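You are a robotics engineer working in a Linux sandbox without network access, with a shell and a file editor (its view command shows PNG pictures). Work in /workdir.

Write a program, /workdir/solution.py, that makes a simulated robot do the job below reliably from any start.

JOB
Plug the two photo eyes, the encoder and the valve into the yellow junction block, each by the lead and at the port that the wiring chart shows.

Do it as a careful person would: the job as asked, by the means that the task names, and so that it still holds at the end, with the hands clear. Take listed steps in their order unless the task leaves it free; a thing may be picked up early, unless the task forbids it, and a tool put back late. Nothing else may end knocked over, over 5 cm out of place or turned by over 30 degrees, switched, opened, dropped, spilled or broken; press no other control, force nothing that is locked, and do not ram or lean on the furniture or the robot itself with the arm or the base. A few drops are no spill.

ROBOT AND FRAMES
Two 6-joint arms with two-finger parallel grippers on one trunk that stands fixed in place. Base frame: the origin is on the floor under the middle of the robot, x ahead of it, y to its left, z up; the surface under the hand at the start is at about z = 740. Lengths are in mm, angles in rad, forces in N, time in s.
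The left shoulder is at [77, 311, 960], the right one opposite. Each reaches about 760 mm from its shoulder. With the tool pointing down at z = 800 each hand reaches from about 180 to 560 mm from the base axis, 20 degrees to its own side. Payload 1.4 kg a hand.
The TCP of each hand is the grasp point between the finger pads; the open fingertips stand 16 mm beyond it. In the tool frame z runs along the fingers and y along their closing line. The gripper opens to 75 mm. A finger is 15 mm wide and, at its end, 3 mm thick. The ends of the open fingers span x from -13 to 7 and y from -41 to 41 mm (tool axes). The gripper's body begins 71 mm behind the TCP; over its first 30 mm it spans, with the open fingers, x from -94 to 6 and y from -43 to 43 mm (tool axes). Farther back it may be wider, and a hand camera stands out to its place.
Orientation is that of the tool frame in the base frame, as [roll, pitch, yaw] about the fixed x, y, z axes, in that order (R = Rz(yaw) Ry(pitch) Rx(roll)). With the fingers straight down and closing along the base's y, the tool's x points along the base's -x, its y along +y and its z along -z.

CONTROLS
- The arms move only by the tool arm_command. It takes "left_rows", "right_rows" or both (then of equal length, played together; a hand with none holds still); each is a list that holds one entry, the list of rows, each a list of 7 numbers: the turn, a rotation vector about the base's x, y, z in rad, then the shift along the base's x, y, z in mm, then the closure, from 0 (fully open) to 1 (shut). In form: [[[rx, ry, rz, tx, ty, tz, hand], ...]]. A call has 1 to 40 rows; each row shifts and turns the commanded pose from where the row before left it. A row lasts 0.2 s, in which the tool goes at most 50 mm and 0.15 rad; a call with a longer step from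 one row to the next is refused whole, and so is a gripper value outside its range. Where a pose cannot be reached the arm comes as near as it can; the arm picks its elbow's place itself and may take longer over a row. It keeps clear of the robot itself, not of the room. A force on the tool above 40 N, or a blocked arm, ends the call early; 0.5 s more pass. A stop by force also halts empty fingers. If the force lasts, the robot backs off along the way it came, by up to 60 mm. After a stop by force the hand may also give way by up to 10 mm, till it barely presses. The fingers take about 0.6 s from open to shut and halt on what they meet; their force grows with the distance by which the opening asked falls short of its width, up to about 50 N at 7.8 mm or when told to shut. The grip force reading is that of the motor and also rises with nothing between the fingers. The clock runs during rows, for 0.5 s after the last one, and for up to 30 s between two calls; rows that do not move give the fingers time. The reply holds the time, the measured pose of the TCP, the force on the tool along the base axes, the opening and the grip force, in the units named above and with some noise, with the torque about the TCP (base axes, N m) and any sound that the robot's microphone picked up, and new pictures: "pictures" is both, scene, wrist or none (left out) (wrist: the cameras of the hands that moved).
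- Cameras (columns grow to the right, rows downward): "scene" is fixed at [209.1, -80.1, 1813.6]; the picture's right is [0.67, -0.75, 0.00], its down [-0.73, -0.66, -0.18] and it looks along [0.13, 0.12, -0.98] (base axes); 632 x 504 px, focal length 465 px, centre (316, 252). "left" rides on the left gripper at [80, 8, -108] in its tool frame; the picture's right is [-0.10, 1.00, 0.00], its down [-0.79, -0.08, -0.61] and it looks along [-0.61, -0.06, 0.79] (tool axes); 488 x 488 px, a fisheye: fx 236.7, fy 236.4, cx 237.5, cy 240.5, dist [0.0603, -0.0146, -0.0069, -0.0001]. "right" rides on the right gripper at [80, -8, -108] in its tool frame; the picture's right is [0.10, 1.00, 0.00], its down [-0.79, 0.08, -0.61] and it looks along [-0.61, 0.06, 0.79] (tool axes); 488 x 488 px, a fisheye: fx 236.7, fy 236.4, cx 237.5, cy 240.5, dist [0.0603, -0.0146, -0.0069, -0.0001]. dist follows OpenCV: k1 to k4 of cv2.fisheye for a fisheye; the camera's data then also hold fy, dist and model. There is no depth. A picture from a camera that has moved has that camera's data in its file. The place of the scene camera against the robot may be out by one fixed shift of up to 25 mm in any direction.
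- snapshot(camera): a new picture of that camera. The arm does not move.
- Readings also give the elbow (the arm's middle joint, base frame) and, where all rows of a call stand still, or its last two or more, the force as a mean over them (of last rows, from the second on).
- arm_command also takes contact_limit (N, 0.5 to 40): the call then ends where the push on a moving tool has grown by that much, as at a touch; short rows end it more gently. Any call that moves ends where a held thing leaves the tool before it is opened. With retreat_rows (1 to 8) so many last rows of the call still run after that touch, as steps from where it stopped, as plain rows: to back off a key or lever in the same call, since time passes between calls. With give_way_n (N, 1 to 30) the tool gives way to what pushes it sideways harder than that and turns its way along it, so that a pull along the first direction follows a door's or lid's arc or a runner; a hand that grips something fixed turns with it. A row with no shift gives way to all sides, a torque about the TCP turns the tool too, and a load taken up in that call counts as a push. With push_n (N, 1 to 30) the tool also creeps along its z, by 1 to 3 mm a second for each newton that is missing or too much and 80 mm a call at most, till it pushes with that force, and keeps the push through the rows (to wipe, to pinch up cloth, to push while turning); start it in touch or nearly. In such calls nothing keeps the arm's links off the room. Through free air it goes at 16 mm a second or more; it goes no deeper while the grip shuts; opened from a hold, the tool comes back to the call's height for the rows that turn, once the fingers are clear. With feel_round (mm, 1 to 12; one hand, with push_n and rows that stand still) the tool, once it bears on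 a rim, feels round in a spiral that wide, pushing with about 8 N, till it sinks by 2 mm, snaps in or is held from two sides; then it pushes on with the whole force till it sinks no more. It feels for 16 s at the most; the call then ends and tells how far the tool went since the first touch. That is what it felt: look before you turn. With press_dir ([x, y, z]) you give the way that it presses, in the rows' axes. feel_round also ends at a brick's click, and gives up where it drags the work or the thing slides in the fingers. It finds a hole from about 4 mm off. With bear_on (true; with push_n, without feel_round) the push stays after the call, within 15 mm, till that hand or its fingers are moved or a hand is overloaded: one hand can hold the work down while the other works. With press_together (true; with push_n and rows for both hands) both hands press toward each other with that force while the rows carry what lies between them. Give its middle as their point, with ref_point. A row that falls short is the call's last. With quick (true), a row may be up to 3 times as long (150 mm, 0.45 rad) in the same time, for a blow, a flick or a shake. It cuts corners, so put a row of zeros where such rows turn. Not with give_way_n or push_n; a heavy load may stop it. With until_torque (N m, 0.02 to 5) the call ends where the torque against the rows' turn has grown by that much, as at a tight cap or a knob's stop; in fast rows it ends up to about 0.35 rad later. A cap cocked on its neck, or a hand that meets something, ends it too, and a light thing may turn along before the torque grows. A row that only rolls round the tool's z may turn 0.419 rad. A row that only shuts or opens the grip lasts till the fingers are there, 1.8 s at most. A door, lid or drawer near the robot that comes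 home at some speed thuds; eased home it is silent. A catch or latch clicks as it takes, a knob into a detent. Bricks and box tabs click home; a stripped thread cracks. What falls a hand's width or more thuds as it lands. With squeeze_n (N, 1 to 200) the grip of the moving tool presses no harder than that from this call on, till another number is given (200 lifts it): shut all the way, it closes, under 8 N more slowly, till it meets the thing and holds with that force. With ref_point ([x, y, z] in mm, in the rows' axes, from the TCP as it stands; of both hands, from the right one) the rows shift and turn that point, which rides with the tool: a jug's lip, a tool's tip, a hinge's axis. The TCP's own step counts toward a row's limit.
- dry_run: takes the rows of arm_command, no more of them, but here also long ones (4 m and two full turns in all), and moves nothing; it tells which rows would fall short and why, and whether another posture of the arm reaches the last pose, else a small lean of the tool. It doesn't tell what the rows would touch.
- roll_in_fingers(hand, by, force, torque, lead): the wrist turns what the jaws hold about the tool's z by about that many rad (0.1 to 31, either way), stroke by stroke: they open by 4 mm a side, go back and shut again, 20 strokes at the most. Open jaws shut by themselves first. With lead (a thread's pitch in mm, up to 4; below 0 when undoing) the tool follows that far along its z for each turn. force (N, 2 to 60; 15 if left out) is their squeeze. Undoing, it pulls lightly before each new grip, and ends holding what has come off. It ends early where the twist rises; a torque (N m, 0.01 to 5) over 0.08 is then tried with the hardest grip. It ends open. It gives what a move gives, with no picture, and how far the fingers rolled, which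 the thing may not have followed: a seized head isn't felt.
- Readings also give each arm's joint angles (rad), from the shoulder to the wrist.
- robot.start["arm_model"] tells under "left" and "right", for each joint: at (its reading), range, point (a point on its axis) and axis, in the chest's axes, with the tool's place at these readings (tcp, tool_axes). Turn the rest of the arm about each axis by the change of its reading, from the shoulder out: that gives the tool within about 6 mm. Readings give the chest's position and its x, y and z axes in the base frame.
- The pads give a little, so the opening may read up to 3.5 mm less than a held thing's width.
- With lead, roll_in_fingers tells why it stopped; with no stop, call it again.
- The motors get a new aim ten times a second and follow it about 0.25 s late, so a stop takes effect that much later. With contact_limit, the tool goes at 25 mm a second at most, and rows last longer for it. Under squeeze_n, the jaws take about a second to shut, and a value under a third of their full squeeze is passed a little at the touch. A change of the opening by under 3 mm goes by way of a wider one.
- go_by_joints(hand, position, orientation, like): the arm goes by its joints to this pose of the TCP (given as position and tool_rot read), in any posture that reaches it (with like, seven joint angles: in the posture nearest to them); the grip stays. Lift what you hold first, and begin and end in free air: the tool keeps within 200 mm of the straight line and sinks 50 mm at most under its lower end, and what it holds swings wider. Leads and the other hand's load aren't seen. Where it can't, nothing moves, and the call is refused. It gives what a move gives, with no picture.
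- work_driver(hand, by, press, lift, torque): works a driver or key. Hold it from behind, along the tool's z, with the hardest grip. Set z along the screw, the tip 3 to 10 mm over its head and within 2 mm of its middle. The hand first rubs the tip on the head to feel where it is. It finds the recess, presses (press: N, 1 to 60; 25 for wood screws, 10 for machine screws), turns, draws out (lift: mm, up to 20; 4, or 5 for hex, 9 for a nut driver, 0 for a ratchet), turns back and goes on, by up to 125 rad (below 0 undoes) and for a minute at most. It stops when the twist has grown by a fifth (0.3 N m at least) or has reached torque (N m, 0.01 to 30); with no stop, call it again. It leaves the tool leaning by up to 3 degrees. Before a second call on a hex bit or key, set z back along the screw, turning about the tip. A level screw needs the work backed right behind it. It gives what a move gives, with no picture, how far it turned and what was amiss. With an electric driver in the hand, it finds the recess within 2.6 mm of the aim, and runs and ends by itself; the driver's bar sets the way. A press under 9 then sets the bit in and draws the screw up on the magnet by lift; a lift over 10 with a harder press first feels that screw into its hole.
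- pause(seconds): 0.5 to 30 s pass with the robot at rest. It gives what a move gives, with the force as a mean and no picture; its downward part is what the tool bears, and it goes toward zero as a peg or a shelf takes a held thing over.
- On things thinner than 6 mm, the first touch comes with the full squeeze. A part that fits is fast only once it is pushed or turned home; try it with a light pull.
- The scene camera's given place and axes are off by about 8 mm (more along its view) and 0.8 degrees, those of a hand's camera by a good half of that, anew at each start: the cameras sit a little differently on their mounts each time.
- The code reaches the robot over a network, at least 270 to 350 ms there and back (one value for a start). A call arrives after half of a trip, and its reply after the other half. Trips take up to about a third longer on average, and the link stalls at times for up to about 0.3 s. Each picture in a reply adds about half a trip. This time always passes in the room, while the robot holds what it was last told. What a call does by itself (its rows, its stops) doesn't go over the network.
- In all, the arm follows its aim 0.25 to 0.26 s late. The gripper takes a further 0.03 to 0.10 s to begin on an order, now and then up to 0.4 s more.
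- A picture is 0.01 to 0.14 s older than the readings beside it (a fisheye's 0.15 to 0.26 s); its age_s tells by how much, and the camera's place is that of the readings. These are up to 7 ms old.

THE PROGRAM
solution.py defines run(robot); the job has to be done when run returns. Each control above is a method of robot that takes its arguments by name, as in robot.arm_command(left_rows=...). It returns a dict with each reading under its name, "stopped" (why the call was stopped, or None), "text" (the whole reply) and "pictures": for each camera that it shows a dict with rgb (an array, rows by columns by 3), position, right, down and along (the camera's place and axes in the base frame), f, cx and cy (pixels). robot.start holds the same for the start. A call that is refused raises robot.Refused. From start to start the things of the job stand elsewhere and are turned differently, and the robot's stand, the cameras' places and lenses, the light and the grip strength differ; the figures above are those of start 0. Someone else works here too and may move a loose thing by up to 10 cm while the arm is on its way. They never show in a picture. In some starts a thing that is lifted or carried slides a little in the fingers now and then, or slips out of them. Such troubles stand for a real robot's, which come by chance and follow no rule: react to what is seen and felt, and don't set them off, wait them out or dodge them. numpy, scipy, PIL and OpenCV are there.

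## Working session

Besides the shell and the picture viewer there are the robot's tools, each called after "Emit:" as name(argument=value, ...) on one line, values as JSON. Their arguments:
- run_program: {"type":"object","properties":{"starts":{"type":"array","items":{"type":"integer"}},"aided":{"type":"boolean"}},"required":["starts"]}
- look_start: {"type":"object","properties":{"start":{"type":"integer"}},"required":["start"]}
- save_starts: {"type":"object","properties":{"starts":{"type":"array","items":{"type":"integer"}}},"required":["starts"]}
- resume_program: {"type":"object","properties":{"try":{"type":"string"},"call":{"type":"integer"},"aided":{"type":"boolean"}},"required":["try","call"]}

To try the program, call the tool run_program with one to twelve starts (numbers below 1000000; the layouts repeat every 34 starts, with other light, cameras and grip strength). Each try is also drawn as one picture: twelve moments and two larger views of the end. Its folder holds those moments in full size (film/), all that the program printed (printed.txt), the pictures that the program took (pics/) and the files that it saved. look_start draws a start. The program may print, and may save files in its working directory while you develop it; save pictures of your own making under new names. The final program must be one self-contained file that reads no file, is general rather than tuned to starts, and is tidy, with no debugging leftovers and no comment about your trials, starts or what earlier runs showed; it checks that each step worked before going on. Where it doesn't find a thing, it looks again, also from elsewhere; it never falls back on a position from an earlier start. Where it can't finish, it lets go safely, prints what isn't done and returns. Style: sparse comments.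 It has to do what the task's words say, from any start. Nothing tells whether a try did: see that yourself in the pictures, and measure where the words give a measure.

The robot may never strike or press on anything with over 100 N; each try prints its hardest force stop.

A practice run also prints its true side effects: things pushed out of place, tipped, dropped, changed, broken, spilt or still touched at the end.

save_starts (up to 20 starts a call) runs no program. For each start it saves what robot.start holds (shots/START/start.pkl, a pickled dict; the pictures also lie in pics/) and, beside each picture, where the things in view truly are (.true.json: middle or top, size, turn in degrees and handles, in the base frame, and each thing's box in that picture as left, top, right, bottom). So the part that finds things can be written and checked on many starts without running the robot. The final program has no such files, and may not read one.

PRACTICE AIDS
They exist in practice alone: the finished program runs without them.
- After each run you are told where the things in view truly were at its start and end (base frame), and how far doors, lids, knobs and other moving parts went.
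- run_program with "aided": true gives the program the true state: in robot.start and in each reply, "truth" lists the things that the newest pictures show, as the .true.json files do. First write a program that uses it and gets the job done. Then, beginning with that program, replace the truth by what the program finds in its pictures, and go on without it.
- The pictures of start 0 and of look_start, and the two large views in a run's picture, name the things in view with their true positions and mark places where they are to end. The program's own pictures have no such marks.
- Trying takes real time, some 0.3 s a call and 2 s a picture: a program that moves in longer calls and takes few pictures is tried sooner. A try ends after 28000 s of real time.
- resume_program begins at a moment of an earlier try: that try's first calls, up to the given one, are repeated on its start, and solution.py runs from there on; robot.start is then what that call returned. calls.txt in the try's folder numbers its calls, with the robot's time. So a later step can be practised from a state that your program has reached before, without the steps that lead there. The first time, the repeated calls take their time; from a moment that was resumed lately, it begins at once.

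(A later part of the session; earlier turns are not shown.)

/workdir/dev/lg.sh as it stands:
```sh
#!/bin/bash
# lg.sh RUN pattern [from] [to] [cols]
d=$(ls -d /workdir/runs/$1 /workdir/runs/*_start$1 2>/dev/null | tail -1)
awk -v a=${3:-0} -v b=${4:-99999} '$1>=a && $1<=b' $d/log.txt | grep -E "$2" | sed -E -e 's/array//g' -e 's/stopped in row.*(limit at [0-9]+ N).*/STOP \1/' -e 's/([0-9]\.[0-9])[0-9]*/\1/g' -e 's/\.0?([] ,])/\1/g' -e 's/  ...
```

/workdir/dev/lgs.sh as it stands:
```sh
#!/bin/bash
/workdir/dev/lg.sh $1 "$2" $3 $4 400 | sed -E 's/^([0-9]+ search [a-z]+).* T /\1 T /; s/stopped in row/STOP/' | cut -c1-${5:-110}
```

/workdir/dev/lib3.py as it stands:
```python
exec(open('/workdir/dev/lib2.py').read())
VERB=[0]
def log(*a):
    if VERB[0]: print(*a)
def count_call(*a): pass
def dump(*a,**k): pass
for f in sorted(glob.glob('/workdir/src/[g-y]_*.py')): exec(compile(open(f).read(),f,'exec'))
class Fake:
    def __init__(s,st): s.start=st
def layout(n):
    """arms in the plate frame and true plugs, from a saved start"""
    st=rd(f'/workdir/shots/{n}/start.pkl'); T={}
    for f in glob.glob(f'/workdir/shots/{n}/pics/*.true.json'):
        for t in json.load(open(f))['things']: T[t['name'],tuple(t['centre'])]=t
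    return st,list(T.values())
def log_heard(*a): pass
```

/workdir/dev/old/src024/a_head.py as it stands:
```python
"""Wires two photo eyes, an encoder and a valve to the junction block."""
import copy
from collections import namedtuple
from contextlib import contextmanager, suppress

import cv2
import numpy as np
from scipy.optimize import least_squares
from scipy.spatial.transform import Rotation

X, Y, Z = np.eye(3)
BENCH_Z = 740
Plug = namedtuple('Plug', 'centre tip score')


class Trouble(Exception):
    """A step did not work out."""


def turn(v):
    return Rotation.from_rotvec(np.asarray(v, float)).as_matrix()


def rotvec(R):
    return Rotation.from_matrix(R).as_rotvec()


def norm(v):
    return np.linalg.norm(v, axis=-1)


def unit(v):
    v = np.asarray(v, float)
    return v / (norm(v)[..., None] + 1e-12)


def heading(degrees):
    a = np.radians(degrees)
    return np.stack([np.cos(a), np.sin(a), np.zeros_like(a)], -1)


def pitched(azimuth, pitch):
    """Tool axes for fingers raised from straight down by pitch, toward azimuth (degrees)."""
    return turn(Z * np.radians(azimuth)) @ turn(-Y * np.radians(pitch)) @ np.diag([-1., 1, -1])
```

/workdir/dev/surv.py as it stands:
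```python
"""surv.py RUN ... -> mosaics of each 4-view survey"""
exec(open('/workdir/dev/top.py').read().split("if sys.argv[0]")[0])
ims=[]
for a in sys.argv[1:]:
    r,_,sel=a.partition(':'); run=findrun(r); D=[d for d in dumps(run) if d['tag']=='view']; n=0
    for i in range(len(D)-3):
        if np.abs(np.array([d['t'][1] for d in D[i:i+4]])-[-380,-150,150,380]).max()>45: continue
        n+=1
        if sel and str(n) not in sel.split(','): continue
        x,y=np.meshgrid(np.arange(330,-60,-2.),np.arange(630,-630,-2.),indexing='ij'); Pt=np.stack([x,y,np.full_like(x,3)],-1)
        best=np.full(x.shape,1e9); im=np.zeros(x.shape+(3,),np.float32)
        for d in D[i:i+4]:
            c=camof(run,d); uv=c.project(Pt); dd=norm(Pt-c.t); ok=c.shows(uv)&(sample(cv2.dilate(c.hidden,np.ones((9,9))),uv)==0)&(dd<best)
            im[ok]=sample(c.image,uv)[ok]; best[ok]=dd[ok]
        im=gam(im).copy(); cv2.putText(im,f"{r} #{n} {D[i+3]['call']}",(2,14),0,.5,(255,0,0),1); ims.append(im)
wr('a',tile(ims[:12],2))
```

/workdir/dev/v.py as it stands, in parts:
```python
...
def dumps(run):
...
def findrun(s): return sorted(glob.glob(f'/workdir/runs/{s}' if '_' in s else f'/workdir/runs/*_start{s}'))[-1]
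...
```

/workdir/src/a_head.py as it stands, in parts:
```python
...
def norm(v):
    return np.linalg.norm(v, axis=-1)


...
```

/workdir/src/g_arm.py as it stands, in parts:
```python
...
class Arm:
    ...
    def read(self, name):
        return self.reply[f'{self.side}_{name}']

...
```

View /workdir/view/a.png

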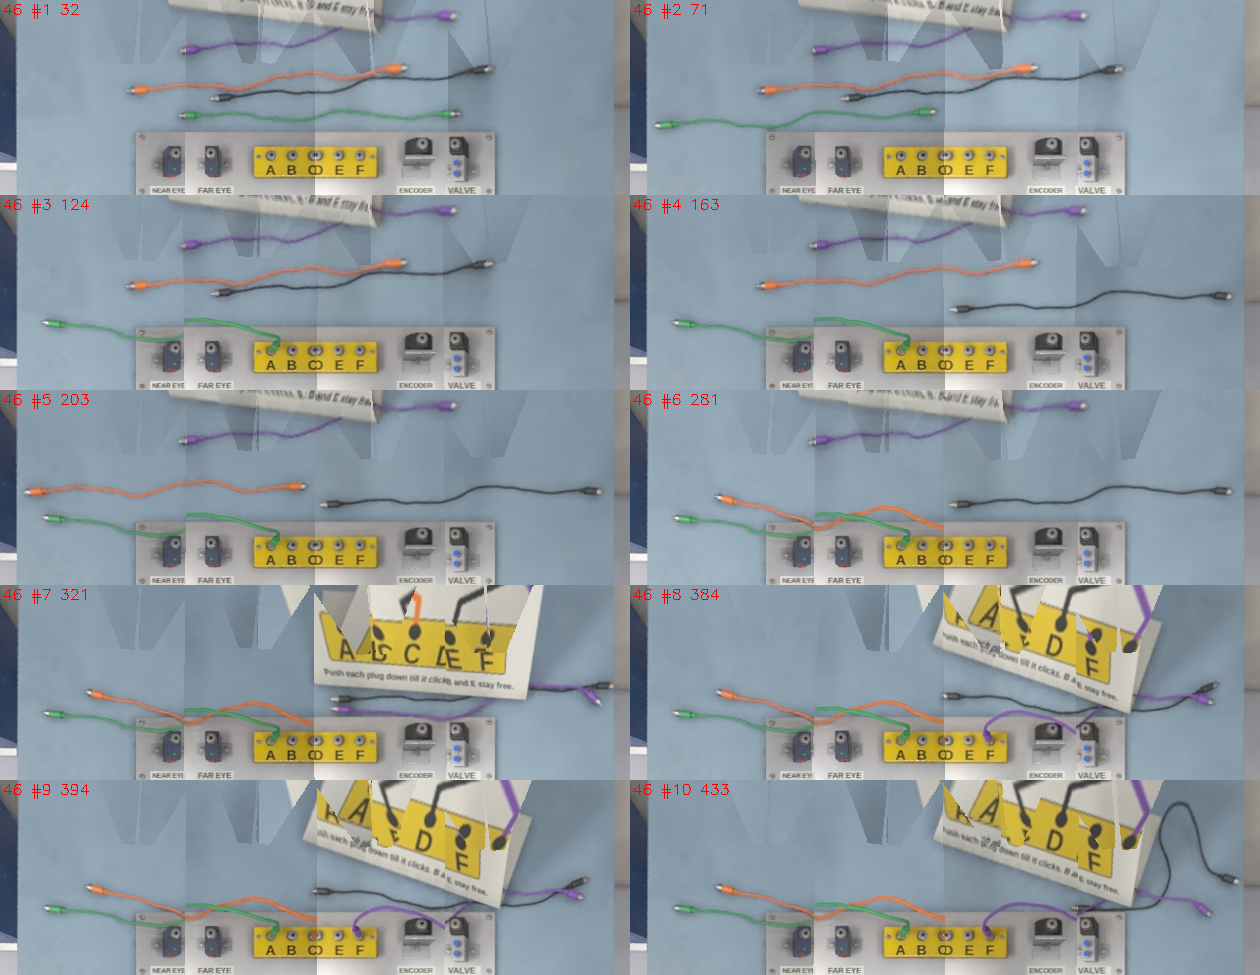

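```bash
cd /workdir && export OMP_NUM_THREADS=1; python3 dev/surv.py 57:1,5,6,7,8 39:1,3,4,5,6 ; dev/lgs.sh 57 'plan|###|!!' 270 460 | head -24; dev/lgs.sh 39 'plan|###|!!|hover|near|down|shut|held|tail' 112 200 120 | head -50
```

```text
286 ### purple slid out
300 plan 27.5 right [63 1 0 0 0 27.5] None
302 ### the right arm STOP limit at 41 N
306 plan 6.8 right [63 1 0 0 -10 6.7] None
309 plan 17.8 right [63 1 -10 0 -10 16.7] None
311 plan 23.5 right [63 1 -15 0 -10 21.7] None
315 ### lost sight of the purple plug
322 plan 78.5 right [75 1 -30 1 0 53.7] [105 -60 105 0]
327 ### lost sight of the purple plug
334 plan 115.3 right [75 1 -35 0 0 93.4] [105 -60 105 0]
341 ### lost sight of the purple plug
348 plan 125.5 right [102 -1 -50 1 0 66.6] [105 -100 105 0]
365 ### the purple plug has slipped
396 ### no loose black plug is to be seen
410 plan 35.1 right [115 -1 -20 0 0 29.2] [125 -558 -85 0]
423 ### the right arm STOP limit at 40 N
439 plan 52.4 right [115 -1 -20 1 0 55.5] [125 -558 -85 0]
455 ### the right arm STOP 3 right hand: the held thing left the tool; the commanded pose is now the measured 
126 plan 24.5 right [88 -1 10 0 0 11.2] [125 -558 -105 20]
128 hover [153.8 -149.1 7.7] [-0 -1  0] 0.9
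130 near [159.6 -150.8 7.7] [-0 -1 -0] 0.8 [9.8 -18.7 -28.6] [-32 -7.6 -4.6]
131 tail: STOP limit at 40 N
131 ### the right arm STOP limit at 40 N
134 tail: STOP limit at 40 N
138 tail: STOP limit at 40 N
138 ### the right arm STOP limit at 40 N
141 tail: STOP limit at 40 N
144 tail: STOP limit at 40 N
147 tail: STOP limit at 40 N
151 plan 49.5 right [75 1 35 1 0 54] [125 -558 -95 10]
154 hover [142 -149 7.1] [-0 -1  0] 0.9 [50.2 -57.6 17.5] [0.3 -0.9 -0] 0.4
156 near [141.8 -150.5 7.1] [-0 -1 0] 0.9 [15 1.1 -37.3] [-1.7 -0.5 0.2]
158 near [142.4 -152.1 7.1] [-0.1 -0.9 0] 0.8 [5.4 1.2 -14.6] [-3.1 -1.5 -0.3]
160 near [143.3 -151.2 7.1] [-0.1 -0.9 0] 0.8 [3.9 -0.4 -9.8] [-2.5 -1.8 0.9]
162 down [0.3 -3.6 -1.7] 3.5 [-4.1 -2.6 1.6]
164 shut [-3.6 -4.9 -0] 2 [0.7 0.1 0.3] 2.5 [-3.8 -2 4.7]
168 held [22.9 2.7 23.4] [0.9 0.1 0.2] 0.6 2.5
169 tail: STOP limit at 40 N
169 ### the right arm STOP limit at 40 N
181 plan 49.4 right [88 1 30 1 0 52.4] [125 -558 -95 20]
183 hover [148.4 -154.7 7.1] [-0.1 -0.9 0] 0.9 [32.5 -212.7 17] [0 -1  0] 0.3
185 near [148.2 -154.6 7.1] [-0.1 -0.9 0] 0.9 [13.2 -0.5 -36.1] [-1.6 -0.5 -0.3]
187 near [147.9 -154.9 7.1] [-0.2 -0.9 0] 0.9 [4.8 -0.2 -14.7] [-3.1 -0.8 -0.1]
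189 near [147.6 -151.5 7.1] [-0.2 -0.9 0] 0.9 [5.4 -1.6 -9.2] [-1.8 -2.1 1.8]
191 down [-0 -1.8 0.1] 0.8 [-3.6 -2.7 1.4]
193 shut [0.1 0.3 1.4] -1.4 [-0.3 0 -0] 5.7 [-2.9 -0.7 3.9]
197 held [26.4 0.3 13.6] [1 0 0] 0.6 5.8
198 tail: STOP limit at 40 N
198 ### the right arm STOP limit at 40 N
199 tail: STOP limit at 40 N
```

View /workdir/view/a.png

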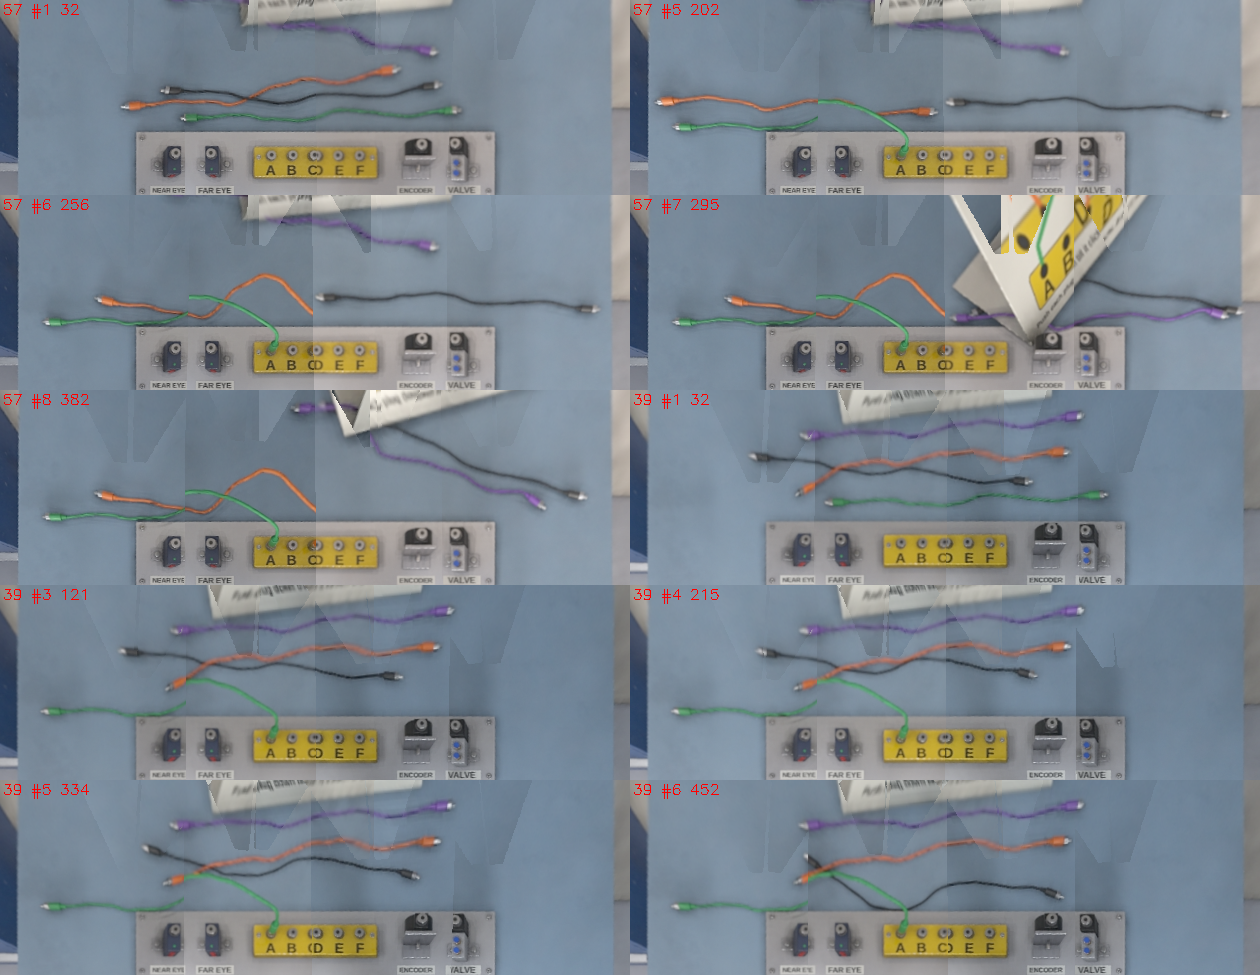

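```bash
cd /workdir && export OMP_NUM_THREADS=1; cat > dev/t33.py <<'E'
exec(open('/workdir/dev/v.py').read().split("if __name__")[0])
np.set_printoptions(precision=2,suppress=True,linewidth=200)
import re
st,T=layout(0); print(np.array(st['arm_model']['right']['range']).tolist())
for r in ('39','27','38','0','40','62'):
    run=findrun(r); D=dumps(run); L=open(run+'/log.txt').read().splitlines()
    F={int(l.split()[0]):np.array(l.rsplit('[',1)[1].strip(' ]').split(),float) for l in L if ' near [' in l}
    rows=[(d['side'][0],d['call'],d['q'],norm(F[d['call']])) for d in D if d['tag']=='near' and d['call'] in F]
    print('==',r,[l[:200] for l in L if l.split()[2]=='fit'][-1][10:])
    for s,c,q,f in rows:
        if f>9 or q[3]>1.36: print(s,c,q,round(f))
E
python3 dev/t33.py 2>&1 | cut -c1-170 | head -90
```

```text
[[-2.58309, 3.01942], [-1.53589, 2.05949], [0.0, 0.0], [0.03491, 3.05433], [-1.53589, 1.53589], [0.03491, 3.10669], [-2.05949, 2.05949]]
Traceback (most recent call last):
  File "/workdir/dev/t33.py", line 7, in <module>
    F={int(l.split()[0]):np.array(l.rsplit('[',1)[1].strip(' ]').split(),float) for l in L if ' near [' in l}
                         ~~~~~~~~^^^^^^^^^^^^^^^^^^^^^^^^^^^^^^^^^^^^^^^^^^^^^^
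ValueError: could not convert string to float: '-1.7,'
```

```bash
cd /workdir && wc -l src/* && cat src/a_head.py src/b_cam.py src/c_model.py src/d_plate.py
```

```text
   46 src/a_head.py
   61 src/b_cam.py
  223 src/c_model.py
   40 src/d_plate.py
  101 src/e_see.py
  104 src/e_spot.py
   61 src/f_kin.py
  151 src/g_arm.py
  207 src/h_plan.py
  450 src/j_job.py
 1444 total
"""Wires two photo eyes, an encoder and a valve to the junction block."""
import copy
from collections import Counter, namedtuple
from contextlib import contextmanager, suppress

import cv2
import numpy as np
from scipy.optimize import least_squares
from scipy.spatial.transform import Rotation

X, Y, Z = np.eye(3)
BENCH_Z = 740
Plug = namedtuple('Plug', 'centre tip score')


class Trouble(Exception):
    """A step did not work out."""


def turn(v):
    return Rotation.from_rotvec(np.asarray(v, float)).as_matrix()


def rotvec(R):
    return Rotation.from_matrix(R).as_rotvec()


def norm(v):
    return np.linalg.norm(v, axis=-1)


def unit(v):
    v = np.asarray(v, float)
    return v / (norm(v)[..., None] + 1e-12)


def heading(degrees):
    a = np.radians(degrees)
    return np.stack([np.cos(a), np.sin(a), np.zeros_like(a)], -1)


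def pitched(azimuth, pitch):
    """Tool axes for fingers raised from straight down by pitch, toward azimuth (degrees)."""
    return turn(Z * np.radians(azimuth)) @ turn(-Y * np.radians(pitch)) @ np.diag([-1., 1, -1])


class Camera:
    def __init__(self, picture):
        self.rgb = picture['rgb']
        self.image = self.rgb.astype(np.float32)
        self.t = np.array(picture['position'], float)
        self.R = Rotation.from_matrix(np.c_[picture['right'], picture['down'], picture['along']]).as_matrix()
        self.f = np.array([picture['f'], picture.get('fy', picture['f'])])
        self.c = np.array([picture['cx'], picture['cy']], float)
        self.k = np.array(picture['dist'], float)
        self.hidden, self.tones = np.zeros(self.rgb.shape[:2], np.uint8), {}

    def at(self, R, t):
        cam = copy.copy(self)
        cam.R, cam.t = R, np.array(t, float)
        return cam

    def within(self, R, t):
        """This camera in the frame that has axes R and origin t."""
        return self.at(R.T @ self.R, (self.t - t) @ R)

    def moved(self, x, pivot):
        """This camera after the world has shifted by x[:3] and turned by x[3:] about pivot."""
        Q = turn(x[3:])
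        return self.within(Q, pivot + x[:3] - Q @ pivot)

    def without(self, shapes):
        """This camera with the convex shapes (lists of corners) hidden too."""
        cam = copy.copy(self)
        cam.hidden, cam.tones = self.hidden.copy(), {}
        for corners in shapes:
            if ((corners - self.t) @ self.R[:, 2] > 0).all():
                cv2.fillConvexPoly(cam.hidden, cv2.convexHull(self.project(corners).round().astype(np.int32)), 1)
        return cam

    def stretch(self, angle):
        a, k = angle * angle, self.k
        return 1 + a * (k[0] + a * (k[1] + a * (k[2] + a * k[3])))

    def project(self, P):
        v = (np.asarray(P, float) - self.t) @ self.R
        r = np.hypot(v[..., 0], v[..., 1]) + 1e-12
        angle = np.minimum(np.arctan2(r, v[..., 2]), 1.5)
        return v[..., :2] * (angle * self.stretch(angle) / r)[..., None] * self.f + self.c

    def shows(self, uv, margin=5):
        inside = (uv > margin).all(-1) & (uv < np.array(self.rgb.shape[1::-1]) - margin).all(-1)
        return inside & (norm(uv - self.c) < 265 - margin)

    def ray(self, uv):
        m = (np.asarray(uv, float) - self.c) / self.f
        r = norm(m) + 1e-12
        angle = r
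        for _ in range(6):
            angle = r / self.stretch(angle)
        return np.concatenate([m * (np.sin(angle) / r)[..., None], np.cos(angle)[..., None]], -1) @ self.R.T

    def at_height(self, uv, z):
        v = self.ray(uv)
        return self.t + v * ((z - self.t[2]) / v[..., 2])[..., None]


# colour of each material: log brightness, log blue/red, log green/magenta
LOOKS = dict(unknown=(0, 0, 0), table=(-.1, .42, .03), steel=(0, .03, 0), yellow=(0, -1.3, .5), navy=(-.95, .4, 0),
             black=(-1.1, 0, 0), red=(-.5, -1, -.55), blue=(-.2, 1.1, -.1), label=(.25, 0, 0), brass=(-.2, -.7, .15),
             hole=(-.8, 0, 0), green=(-.3, .35, .6), orange=(-.05, -1.2, -.1), purple=(-.5, .5, -.6))
MATS = list(LOOKS)
LOOK = np.array([LOOKS[m] for m in MATS], float)
SPREAD = np.array([.35, .12, .08])


def features(rgb):
    l = np.log(rgb.astype(np.float32) + 15)
    r, g, b = l[..., 0], l[..., 1], l[..., 2]
    return np.stack([np.log(rgb.astype(np.float32).mean(-1) + 15), b - r, g - (r + b) / 2], -1)


def sample(img, uv):
    shape = uv.shape[:-1]
    uv = uv.reshape(-1, 2).astype(np.float32)
    n = len(uv)
    uv = np.concatenate([uv, np.zeros((512 - n % 512, 2), np.float32)]).reshape(-1, 512, 2)
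    out = cv2.remap(img, uv[..., 0], uv[..., 1], cv2.INTER_LINEAR, borderMode=cv2.BORDER_REPLICATE)
    return out.reshape(-1, *img.shape[2:])[:n].reshape(*shape, *img.shape[2:])


class Box:
    def __init__(self, mat, x, y, z):
        self.mat, self.lo, self.hi = MATS.index(mat), np.array([x[0], y[0], z[0]], float), np.array([x[1], y[1], z[1]], float)

    def hit(self, o, d):
        a, b = (self.lo - o) / d, (self.hi - o) / d
        near = np.minimum(a, b)
        t = near.max(1)
        return np.where((t < np.maximum(a, b).min(1)) & (t > 0), t, np.inf), near.argmax(1)

    def edges(self, eye, counts):
        P, T = [], []
        for k in range(3):
            n = counts[k]
            i, j = (k + 1) % 3, (k + 2) % 3
            for a in (self.lo, self.hi) if n else ():
                for b in (self.lo, self.hi):
                    p = np.empty((n, 3))
                    p[:, k] = np.linspace(self.lo[k] + 1.5, self.hi[k] - 1.5, n + 2)[1:-1]
                    p[:, i], p[:, j] = a[i], b[j]
                    P.append(p)
                    T.append(np.tile(np.eye(3)[k], (n, 1)))
        return np.vstack(P), np.vstack(T)

    def counts(self):
        return [0 if s < 5 else int(min(s / 2.5, 14 + s / 6)) for s in self.hi - self.lo]


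class Cyl:
    def __init__(self, mat, axis, centre, r, span, r_end=None):
        self.mat, self.k, self.r, self.span = MATS.index(mat), axis, r, span
        self.ij = [i for i in range(3) if i != axis]
        self.c = np.array(centre, float)
        self.taper = 0 if r_end is None else (r_end - r) / (span[1] - span[0])
        self.lo, self.hi = np.insert(self.c - r, axis, span[0]), np.insert(self.c + r, axis, span[1])

    def radius(self, along):
        return self.r + self.taper * (along - self.span[0])

    def hit(self, o, d):
        q, e, r, s = o[self.ij] - self.c, d[:, self.ij], self.radius(o[self.k]), self.taper * d[:, self.k]
        a, b = (e * e).sum(1) - s * s, e @ q - s * r
        disc = b * b - a * (q @ q - r * r)
        root = np.sqrt(np.maximum(disc, 0))
        ends = (np.array(self.span)[:, None] - o[self.k]) / d[:, self.k]
        side, cap = (-b - root) / a, ends.min(0)
        t = np.maximum(side, cap)
        ok = (disc > 0) & (t < np.minimum((root - b) / a, ends.max(0))) & (t > 0)
        return np.where(ok, t, np.inf), (cap > side).astype(int)

    def edges(self, eye, counts):
        n, m = counts
        q = eye[self.ij] - self.c
        graze = np.arctan2(q[1], q[0]) + np.array([-1, 1]) * np.arccos(np.clip(self.radius(eye[self.k]) / (np.hypot(*q) + 1e-9), -1, 1))
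        ring = (np.arange(n) + .5) * 2 * np.pi / n + graze[0]
        ang = np.r_[ring, ring, np.repeat(graze, m)]
        out = np.c_[np.cos(ang), np.sin(ang)]
        P, T = np.zeros((2, len(ang), 3))
        P[:, self.k] = np.r_[np.repeat(self.span, n), np.tile(np.linspace(*self.span, m + 2)[1:-1], 2)]
        P[:, self.ij] = self.c + self.radius(P[:, self.k, None]) * out
        T[:2 * n, self.ij] = out[:2 * n, ::-1] * [-1, 1]
        T[2 * n:, self.ij] = self.taper * out[2 * n:]
        T[2 * n:, self.k] = 1
        return P, T

    def counts(self):
        h = self.span[1] - self.span[0]
        return int(self.density * (6 + 2 * self.r)), 0 if h < 3 else int(self.density * h / 1.5)

    density = 1


def corners(lo, hi):
    return np.stack(np.meshgrid(*np.c_[lo, hi]), -1).reshape(-1, 3)


def cast(solids, o, d):
    d = np.where(np.abs(d) < 1e-9, 1e-9, d)
    t, mat, face = np.full(len(d), np.inf), np.zeros(len(d), int), np.full(len(d), -1)
    for i, s in enumerate(solids):
        ts, f = s.hit(o, d)
        m = ts < t
        t[m], mat[m], face[m] = ts[m], s.mat, 3 * i + f[m]
    return t, mat, face


class Outline:
    """The edges of a model that a camera sees, with the change of colour across each."""

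    def __init__(self, cam, solids, plain=(), hidden=None, counts=None):
        counts = counts or [s.counts() for s in solids]
        P, T = map(np.vstack, zip(*[s.edges(cam.t, c) for s, c in zip(solids, counts)]))
        uv = cam.project(P)
        tang = cam.project(P + .5 * T) - uv
        size = norm(tang)
        n = np.c_[tang[:, 1], -tang[:, 0]] / (size[:, None] + 1e-9)
        idx = np.flatnonzero(cam.shows(uv) & (size > .08))
        if hidden is not None:
            idx = idx[sample(hidden, uv[idx]) == 0]
        P, uv, n, size = P[idx], uv[idx], n[idx], size[idx]
        everything = list(solids) + list(plain)
        dist = norm(P - cam.t)
        seen = cast(everything, cam.t, (P - cam.t) / dist[:, None])[0] > dist - .3
        (_, m0, f0), (_, m1, f1), (_, m2, f2), (_, m3, f3) = (cast(everything, cam.t, cam.ray(uv + k * n)) for k in (-1.6, -.15, .15, 1.6))
        diff = (LOOK[m3] - LOOK[m0]) / SPREAD
        strength = norm(diff)
        signed = strength > np.where((m0 > 0) & (m3 > 0), 1, 2.5)
        ok = seen & (f1 != f2) & (f0 != f3) & (m0 == m1) & (m2 == m3)
        self.weight = (np.where(signed, np.minimum(strength / 3, 1), np.where(m0 == m3, .2, .5)) * np.minimum(size * 3, 1))[ok]
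        self.axis = (diff / (strength[:, None] + 1e-9) / SPREAD * signed[:, None])[ok]
        self.expect = np.where(signed, np.clip(strength, 1.5, 5), 1.5)[ok]
        self.idx, self.P, self.n, self.signed = idx[ok], P[ok], n[ok], signed[ok]

    def response(self, step):
        """How well colour steps (points, ..., 3) match the expected ones, from 0 to 1."""
        shape = (-1,) + (1,) * (step.ndim - 2)
        along = np.maximum((step * self.axis.reshape(*shape, 3)).sum(-1), 0)
        s = np.where(self.signed.reshape(shape), along, norm(step / SPREAD))
        return np.tanh(s / (.6 * self.expect.reshape(shape)))

    def match(self, cam, reach):
        """Pixel positions of the picture's edges next to the model's, and how sure each is."""
        uv = cam.project(self.P)
        s = np.arange(-reach - 2.5, reach + 2.51, .5)
        at = uv[:, None] + s[:, None] * self.n[:, None]
        side = self.n[:, None, ::-1] * [.7, -.7]
        rgb = sum(sample(cam.image, at + k * side) for k in (-1, 0, 1)) / 3
        f = features(rgb)
        rows = np.arange(len(uv))
        grad = norm(rgb[:, 6:-4] - rgb[:, 4:-6])
        resp = self.response(f[:, 8:-2] - f[:, 2:-8])
        s = s[5:-5]
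        peak = np.zeros(grad.shape, bool)
        peak[:, 1:-1] = (grad[:, 1:-1] >= grad[:, :-2]) & (grad[:, 1:-1] > grad[:, 2:])
        score = peak * resp * np.exp(-.5 * (s / reach) ** 2) * (grad / (grad.max(1, keepdims=True) + 1e-6)) ** .3
        k = np.clip(score.argmax(1), 1, len(s) - 2)
        a, b, c = grad[rows, k - 1], grad[rows, k], grad[rows, k + 1]
        shift = s[k] + .25 * np.clip((a - c) / np.minimum(a - 2 * b + c, -1e-6), -1, 1)
        return uv + shift[:, None] * self.n, resp[rows, k] * peak[rows, k]


def jacobian(cam, P, pivot):
    uv = cam.project(P)
    moves = [np.broadcast_to(e, P.shape) for e in np.eye(3)] + [np.cross(e, P - pivot) for e in np.eye(3)]
    return uv, np.stack([(cam.project(P + m * h) - uv) / h for m, h in zip(moves, [.1] * 3 + [1e-3] * 3)], -1)


def climb(score, spread, tries):
    """The values within the spread that score best, by cross-entropy search."""
    rng = np.random.default_rng(0)
    mean, cov = np.zeros(len(spread)), np.diag(spread ** 2)
    for _ in range(7):
        guesses = mean + rng.standard_normal((tries, len(spread))) @ np.linalg.cholesky(cov).T
        best = guesses[np.argsort(-score(guesses, cov))[:tries // 40]]
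        mean, cov = best.mean(0), np.cov(best.T) * 1.3 + np.diag(spread ** 2) * 1e-4
    return mean


def search(cam, outline, pivot, spread):
    """The camera that lays the outline best on the picture, within the given spread."""
    pick = np.random.default_rng(0).choice(len(outline.P), min(350, len(outline.P)), False, outline.weight / outline.weight.sum())
    part = copy.copy(outline)
    for name in ('P', 'n', 'axis', 'expect', 'signed', 'weight'):
        setattr(part, name, getattr(outline, name)[pick])
    uv, J = jacobian(cam, part.P, pivot)
    f = features(cam.rgb)

    def score(x, cov):
        blur = float(np.clip(np.median(np.sqrt(np.einsum('nik,kl,nil->n', J, cov, J))) / 4, 1, 5))
        smooth = cv2.GaussianBlur(f, (0, 0), blur)
        at, off = uv[:, None] + (J @ x.T).transpose(0, 2, 1), part.n[:, None] * blur
        step = sample(smooth, at + off) - sample(smooth, at - off)
        return part.weight @ part.response(step * .8) / part.weight.sum() - .003 * ((x / spread) ** 2).sum(1)

    return cam.moved(climb(score, spread, 1500), pivot)


def refine(cam, make_outline, pivot, spread, reaches=(5, 3, 2, 1.5)):
    """Fits the camera to the picture's edges. Returns it, the share of edges found and its covariance."""
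    total = np.zeros(6)
    for reach in reaches:
        outline = make_outline(cam)
        if len(outline.P) < 30:
            return cam, 0., np.diag(spread ** 2)
        found, sure = outline.match(cam, reach)
        uv, J = jacobian(cam, outline.P, pivot)
        A, b = np.einsum('ni,nik->nk', outline.n, J), ((found - uv) * outline.n).sum(1)
        x = np.zeros(6)
        for scale in np.geomspace(reach * .6, max(.45, reach * .15), 6):
            r = b - A @ x
            w = outline.weight * sure / (1 + (r / scale) ** 2) ** 2
            H = (A.T * w) @ A + np.diag(1 / spread ** 2)
            x = np.linalg.solve(H, (A.T * w) @ b - total / spread ** 2)
        total += x
        cam = cam.moved(x, pivot)
    share = outline.weight @ (sure * (np.abs(b - A @ x) < .9)) / outline.weight.sum()
    return cam, share, np.linalg.inv(H)


# Plate frame: x across the plate (away from the robot), y along it, z up from the bench; mm.
SOCKETS = {name: np.array(p) for name, p in {
    **{port: (10.6, 95 - 38 * k, 41.2) for k, port in enumerate('ABCDEF')},
    'near eye': (10.5, 295, 53.6), 'far eye': (10.5, 200, 53.6),
    'encoder': (20.6, -200, 71.5), 'valve': (26.4, -295, 53.6)}.items()}


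def plate_model():
    parts = [Box('steel', (-64.1, 64.1), (-358.9, 358.9), (9.9, 10)), Box('yellow', (-27, 27.5), (-124.2, 124.2), (10, 33.2))]
    for x, y, z in SOCKETS.values():
        parts += [Cyl('steel', 2, (x, y), 9.3, (z - 8.5, z - 6)), Cyl('steel', 2, (x, y), 7.7, (z - 6, z)),
                  Cyl('hole', 2, (x, y), 2.9, (z - .1, z + .05))]
    for y in (295, 200, -200, -295):
        parts.append(Box('label', (-59.6, -41.6), (y - 37, y + 37), (10, 10.1)))
    for y in (295, 200):
        parts += [Box('navy', (-24, 24.8), (y - 11.5, y + 11.5), (10.4, 45)), Cyl('green', 2, (-15.6, y), 1.8, (45, 45.5))]
        parts += [Cyl('red', 0, (y, z), 4.8, (-24.8, -24)) for z in (19.4, 33.5)]
    parts += [Box('steel', (-1.4, 4.4), (-225.7, -174.3), (10, 61.3)), Box('steel', (-27.5, -1.4), (-225.7, -174.3), (10, 11.9)),
              Cyl('black', 0, (-200, 34.5), 24.6, (4.4, 33.8)), Box('black', (4.4, 32.1), (-210.4, -189.6), (34.5, 63.1)),
              Box('steel', (-33.6, 10.8), (-306.8, -283.2), (12, 37.7)), Box('black', (10.8, 40.7), (-307.5, -282.5), (11, 45))]
    for x in (-23.4, -5.4):
        parts += [Cyl('brass', 2, (x, -295), 5.5, (37.7, 44.8)), Cyl('blue', 2, (x, -295), 4.7, (44.8, 47.8))]
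    return parts


def plug_model(colour, centre=(0, 0, 0)):
    """A plug standing on its pin."""
    at, z = centre[:2], centre[2]
    parts = [Cyl('steel', 2, at, 1.3, (z - 23.8, z - 22.3), 2.4), Cyl('steel', 2, at, 2.4, (z - 22.3, z - 15)),
             Cyl('steel', 2, at, 6.8, (z - 15, z - 7)), Cyl(colour, 2, at, 6.3, (z - 7, z + 14.3)), Cyl(colour, 2, at, 4, (z + 14.3, z + 25), 2.4)]
    for part in parts:
        part.density = 2
    return parts


PLATE = plate_model()
BENCH = [Box('table', (-100, 300), (-480, 480), (-20, 0))]
FITTINGS = [corners(part.lo - 1, part.hi + 1) for part in PLATE[1:]]
```

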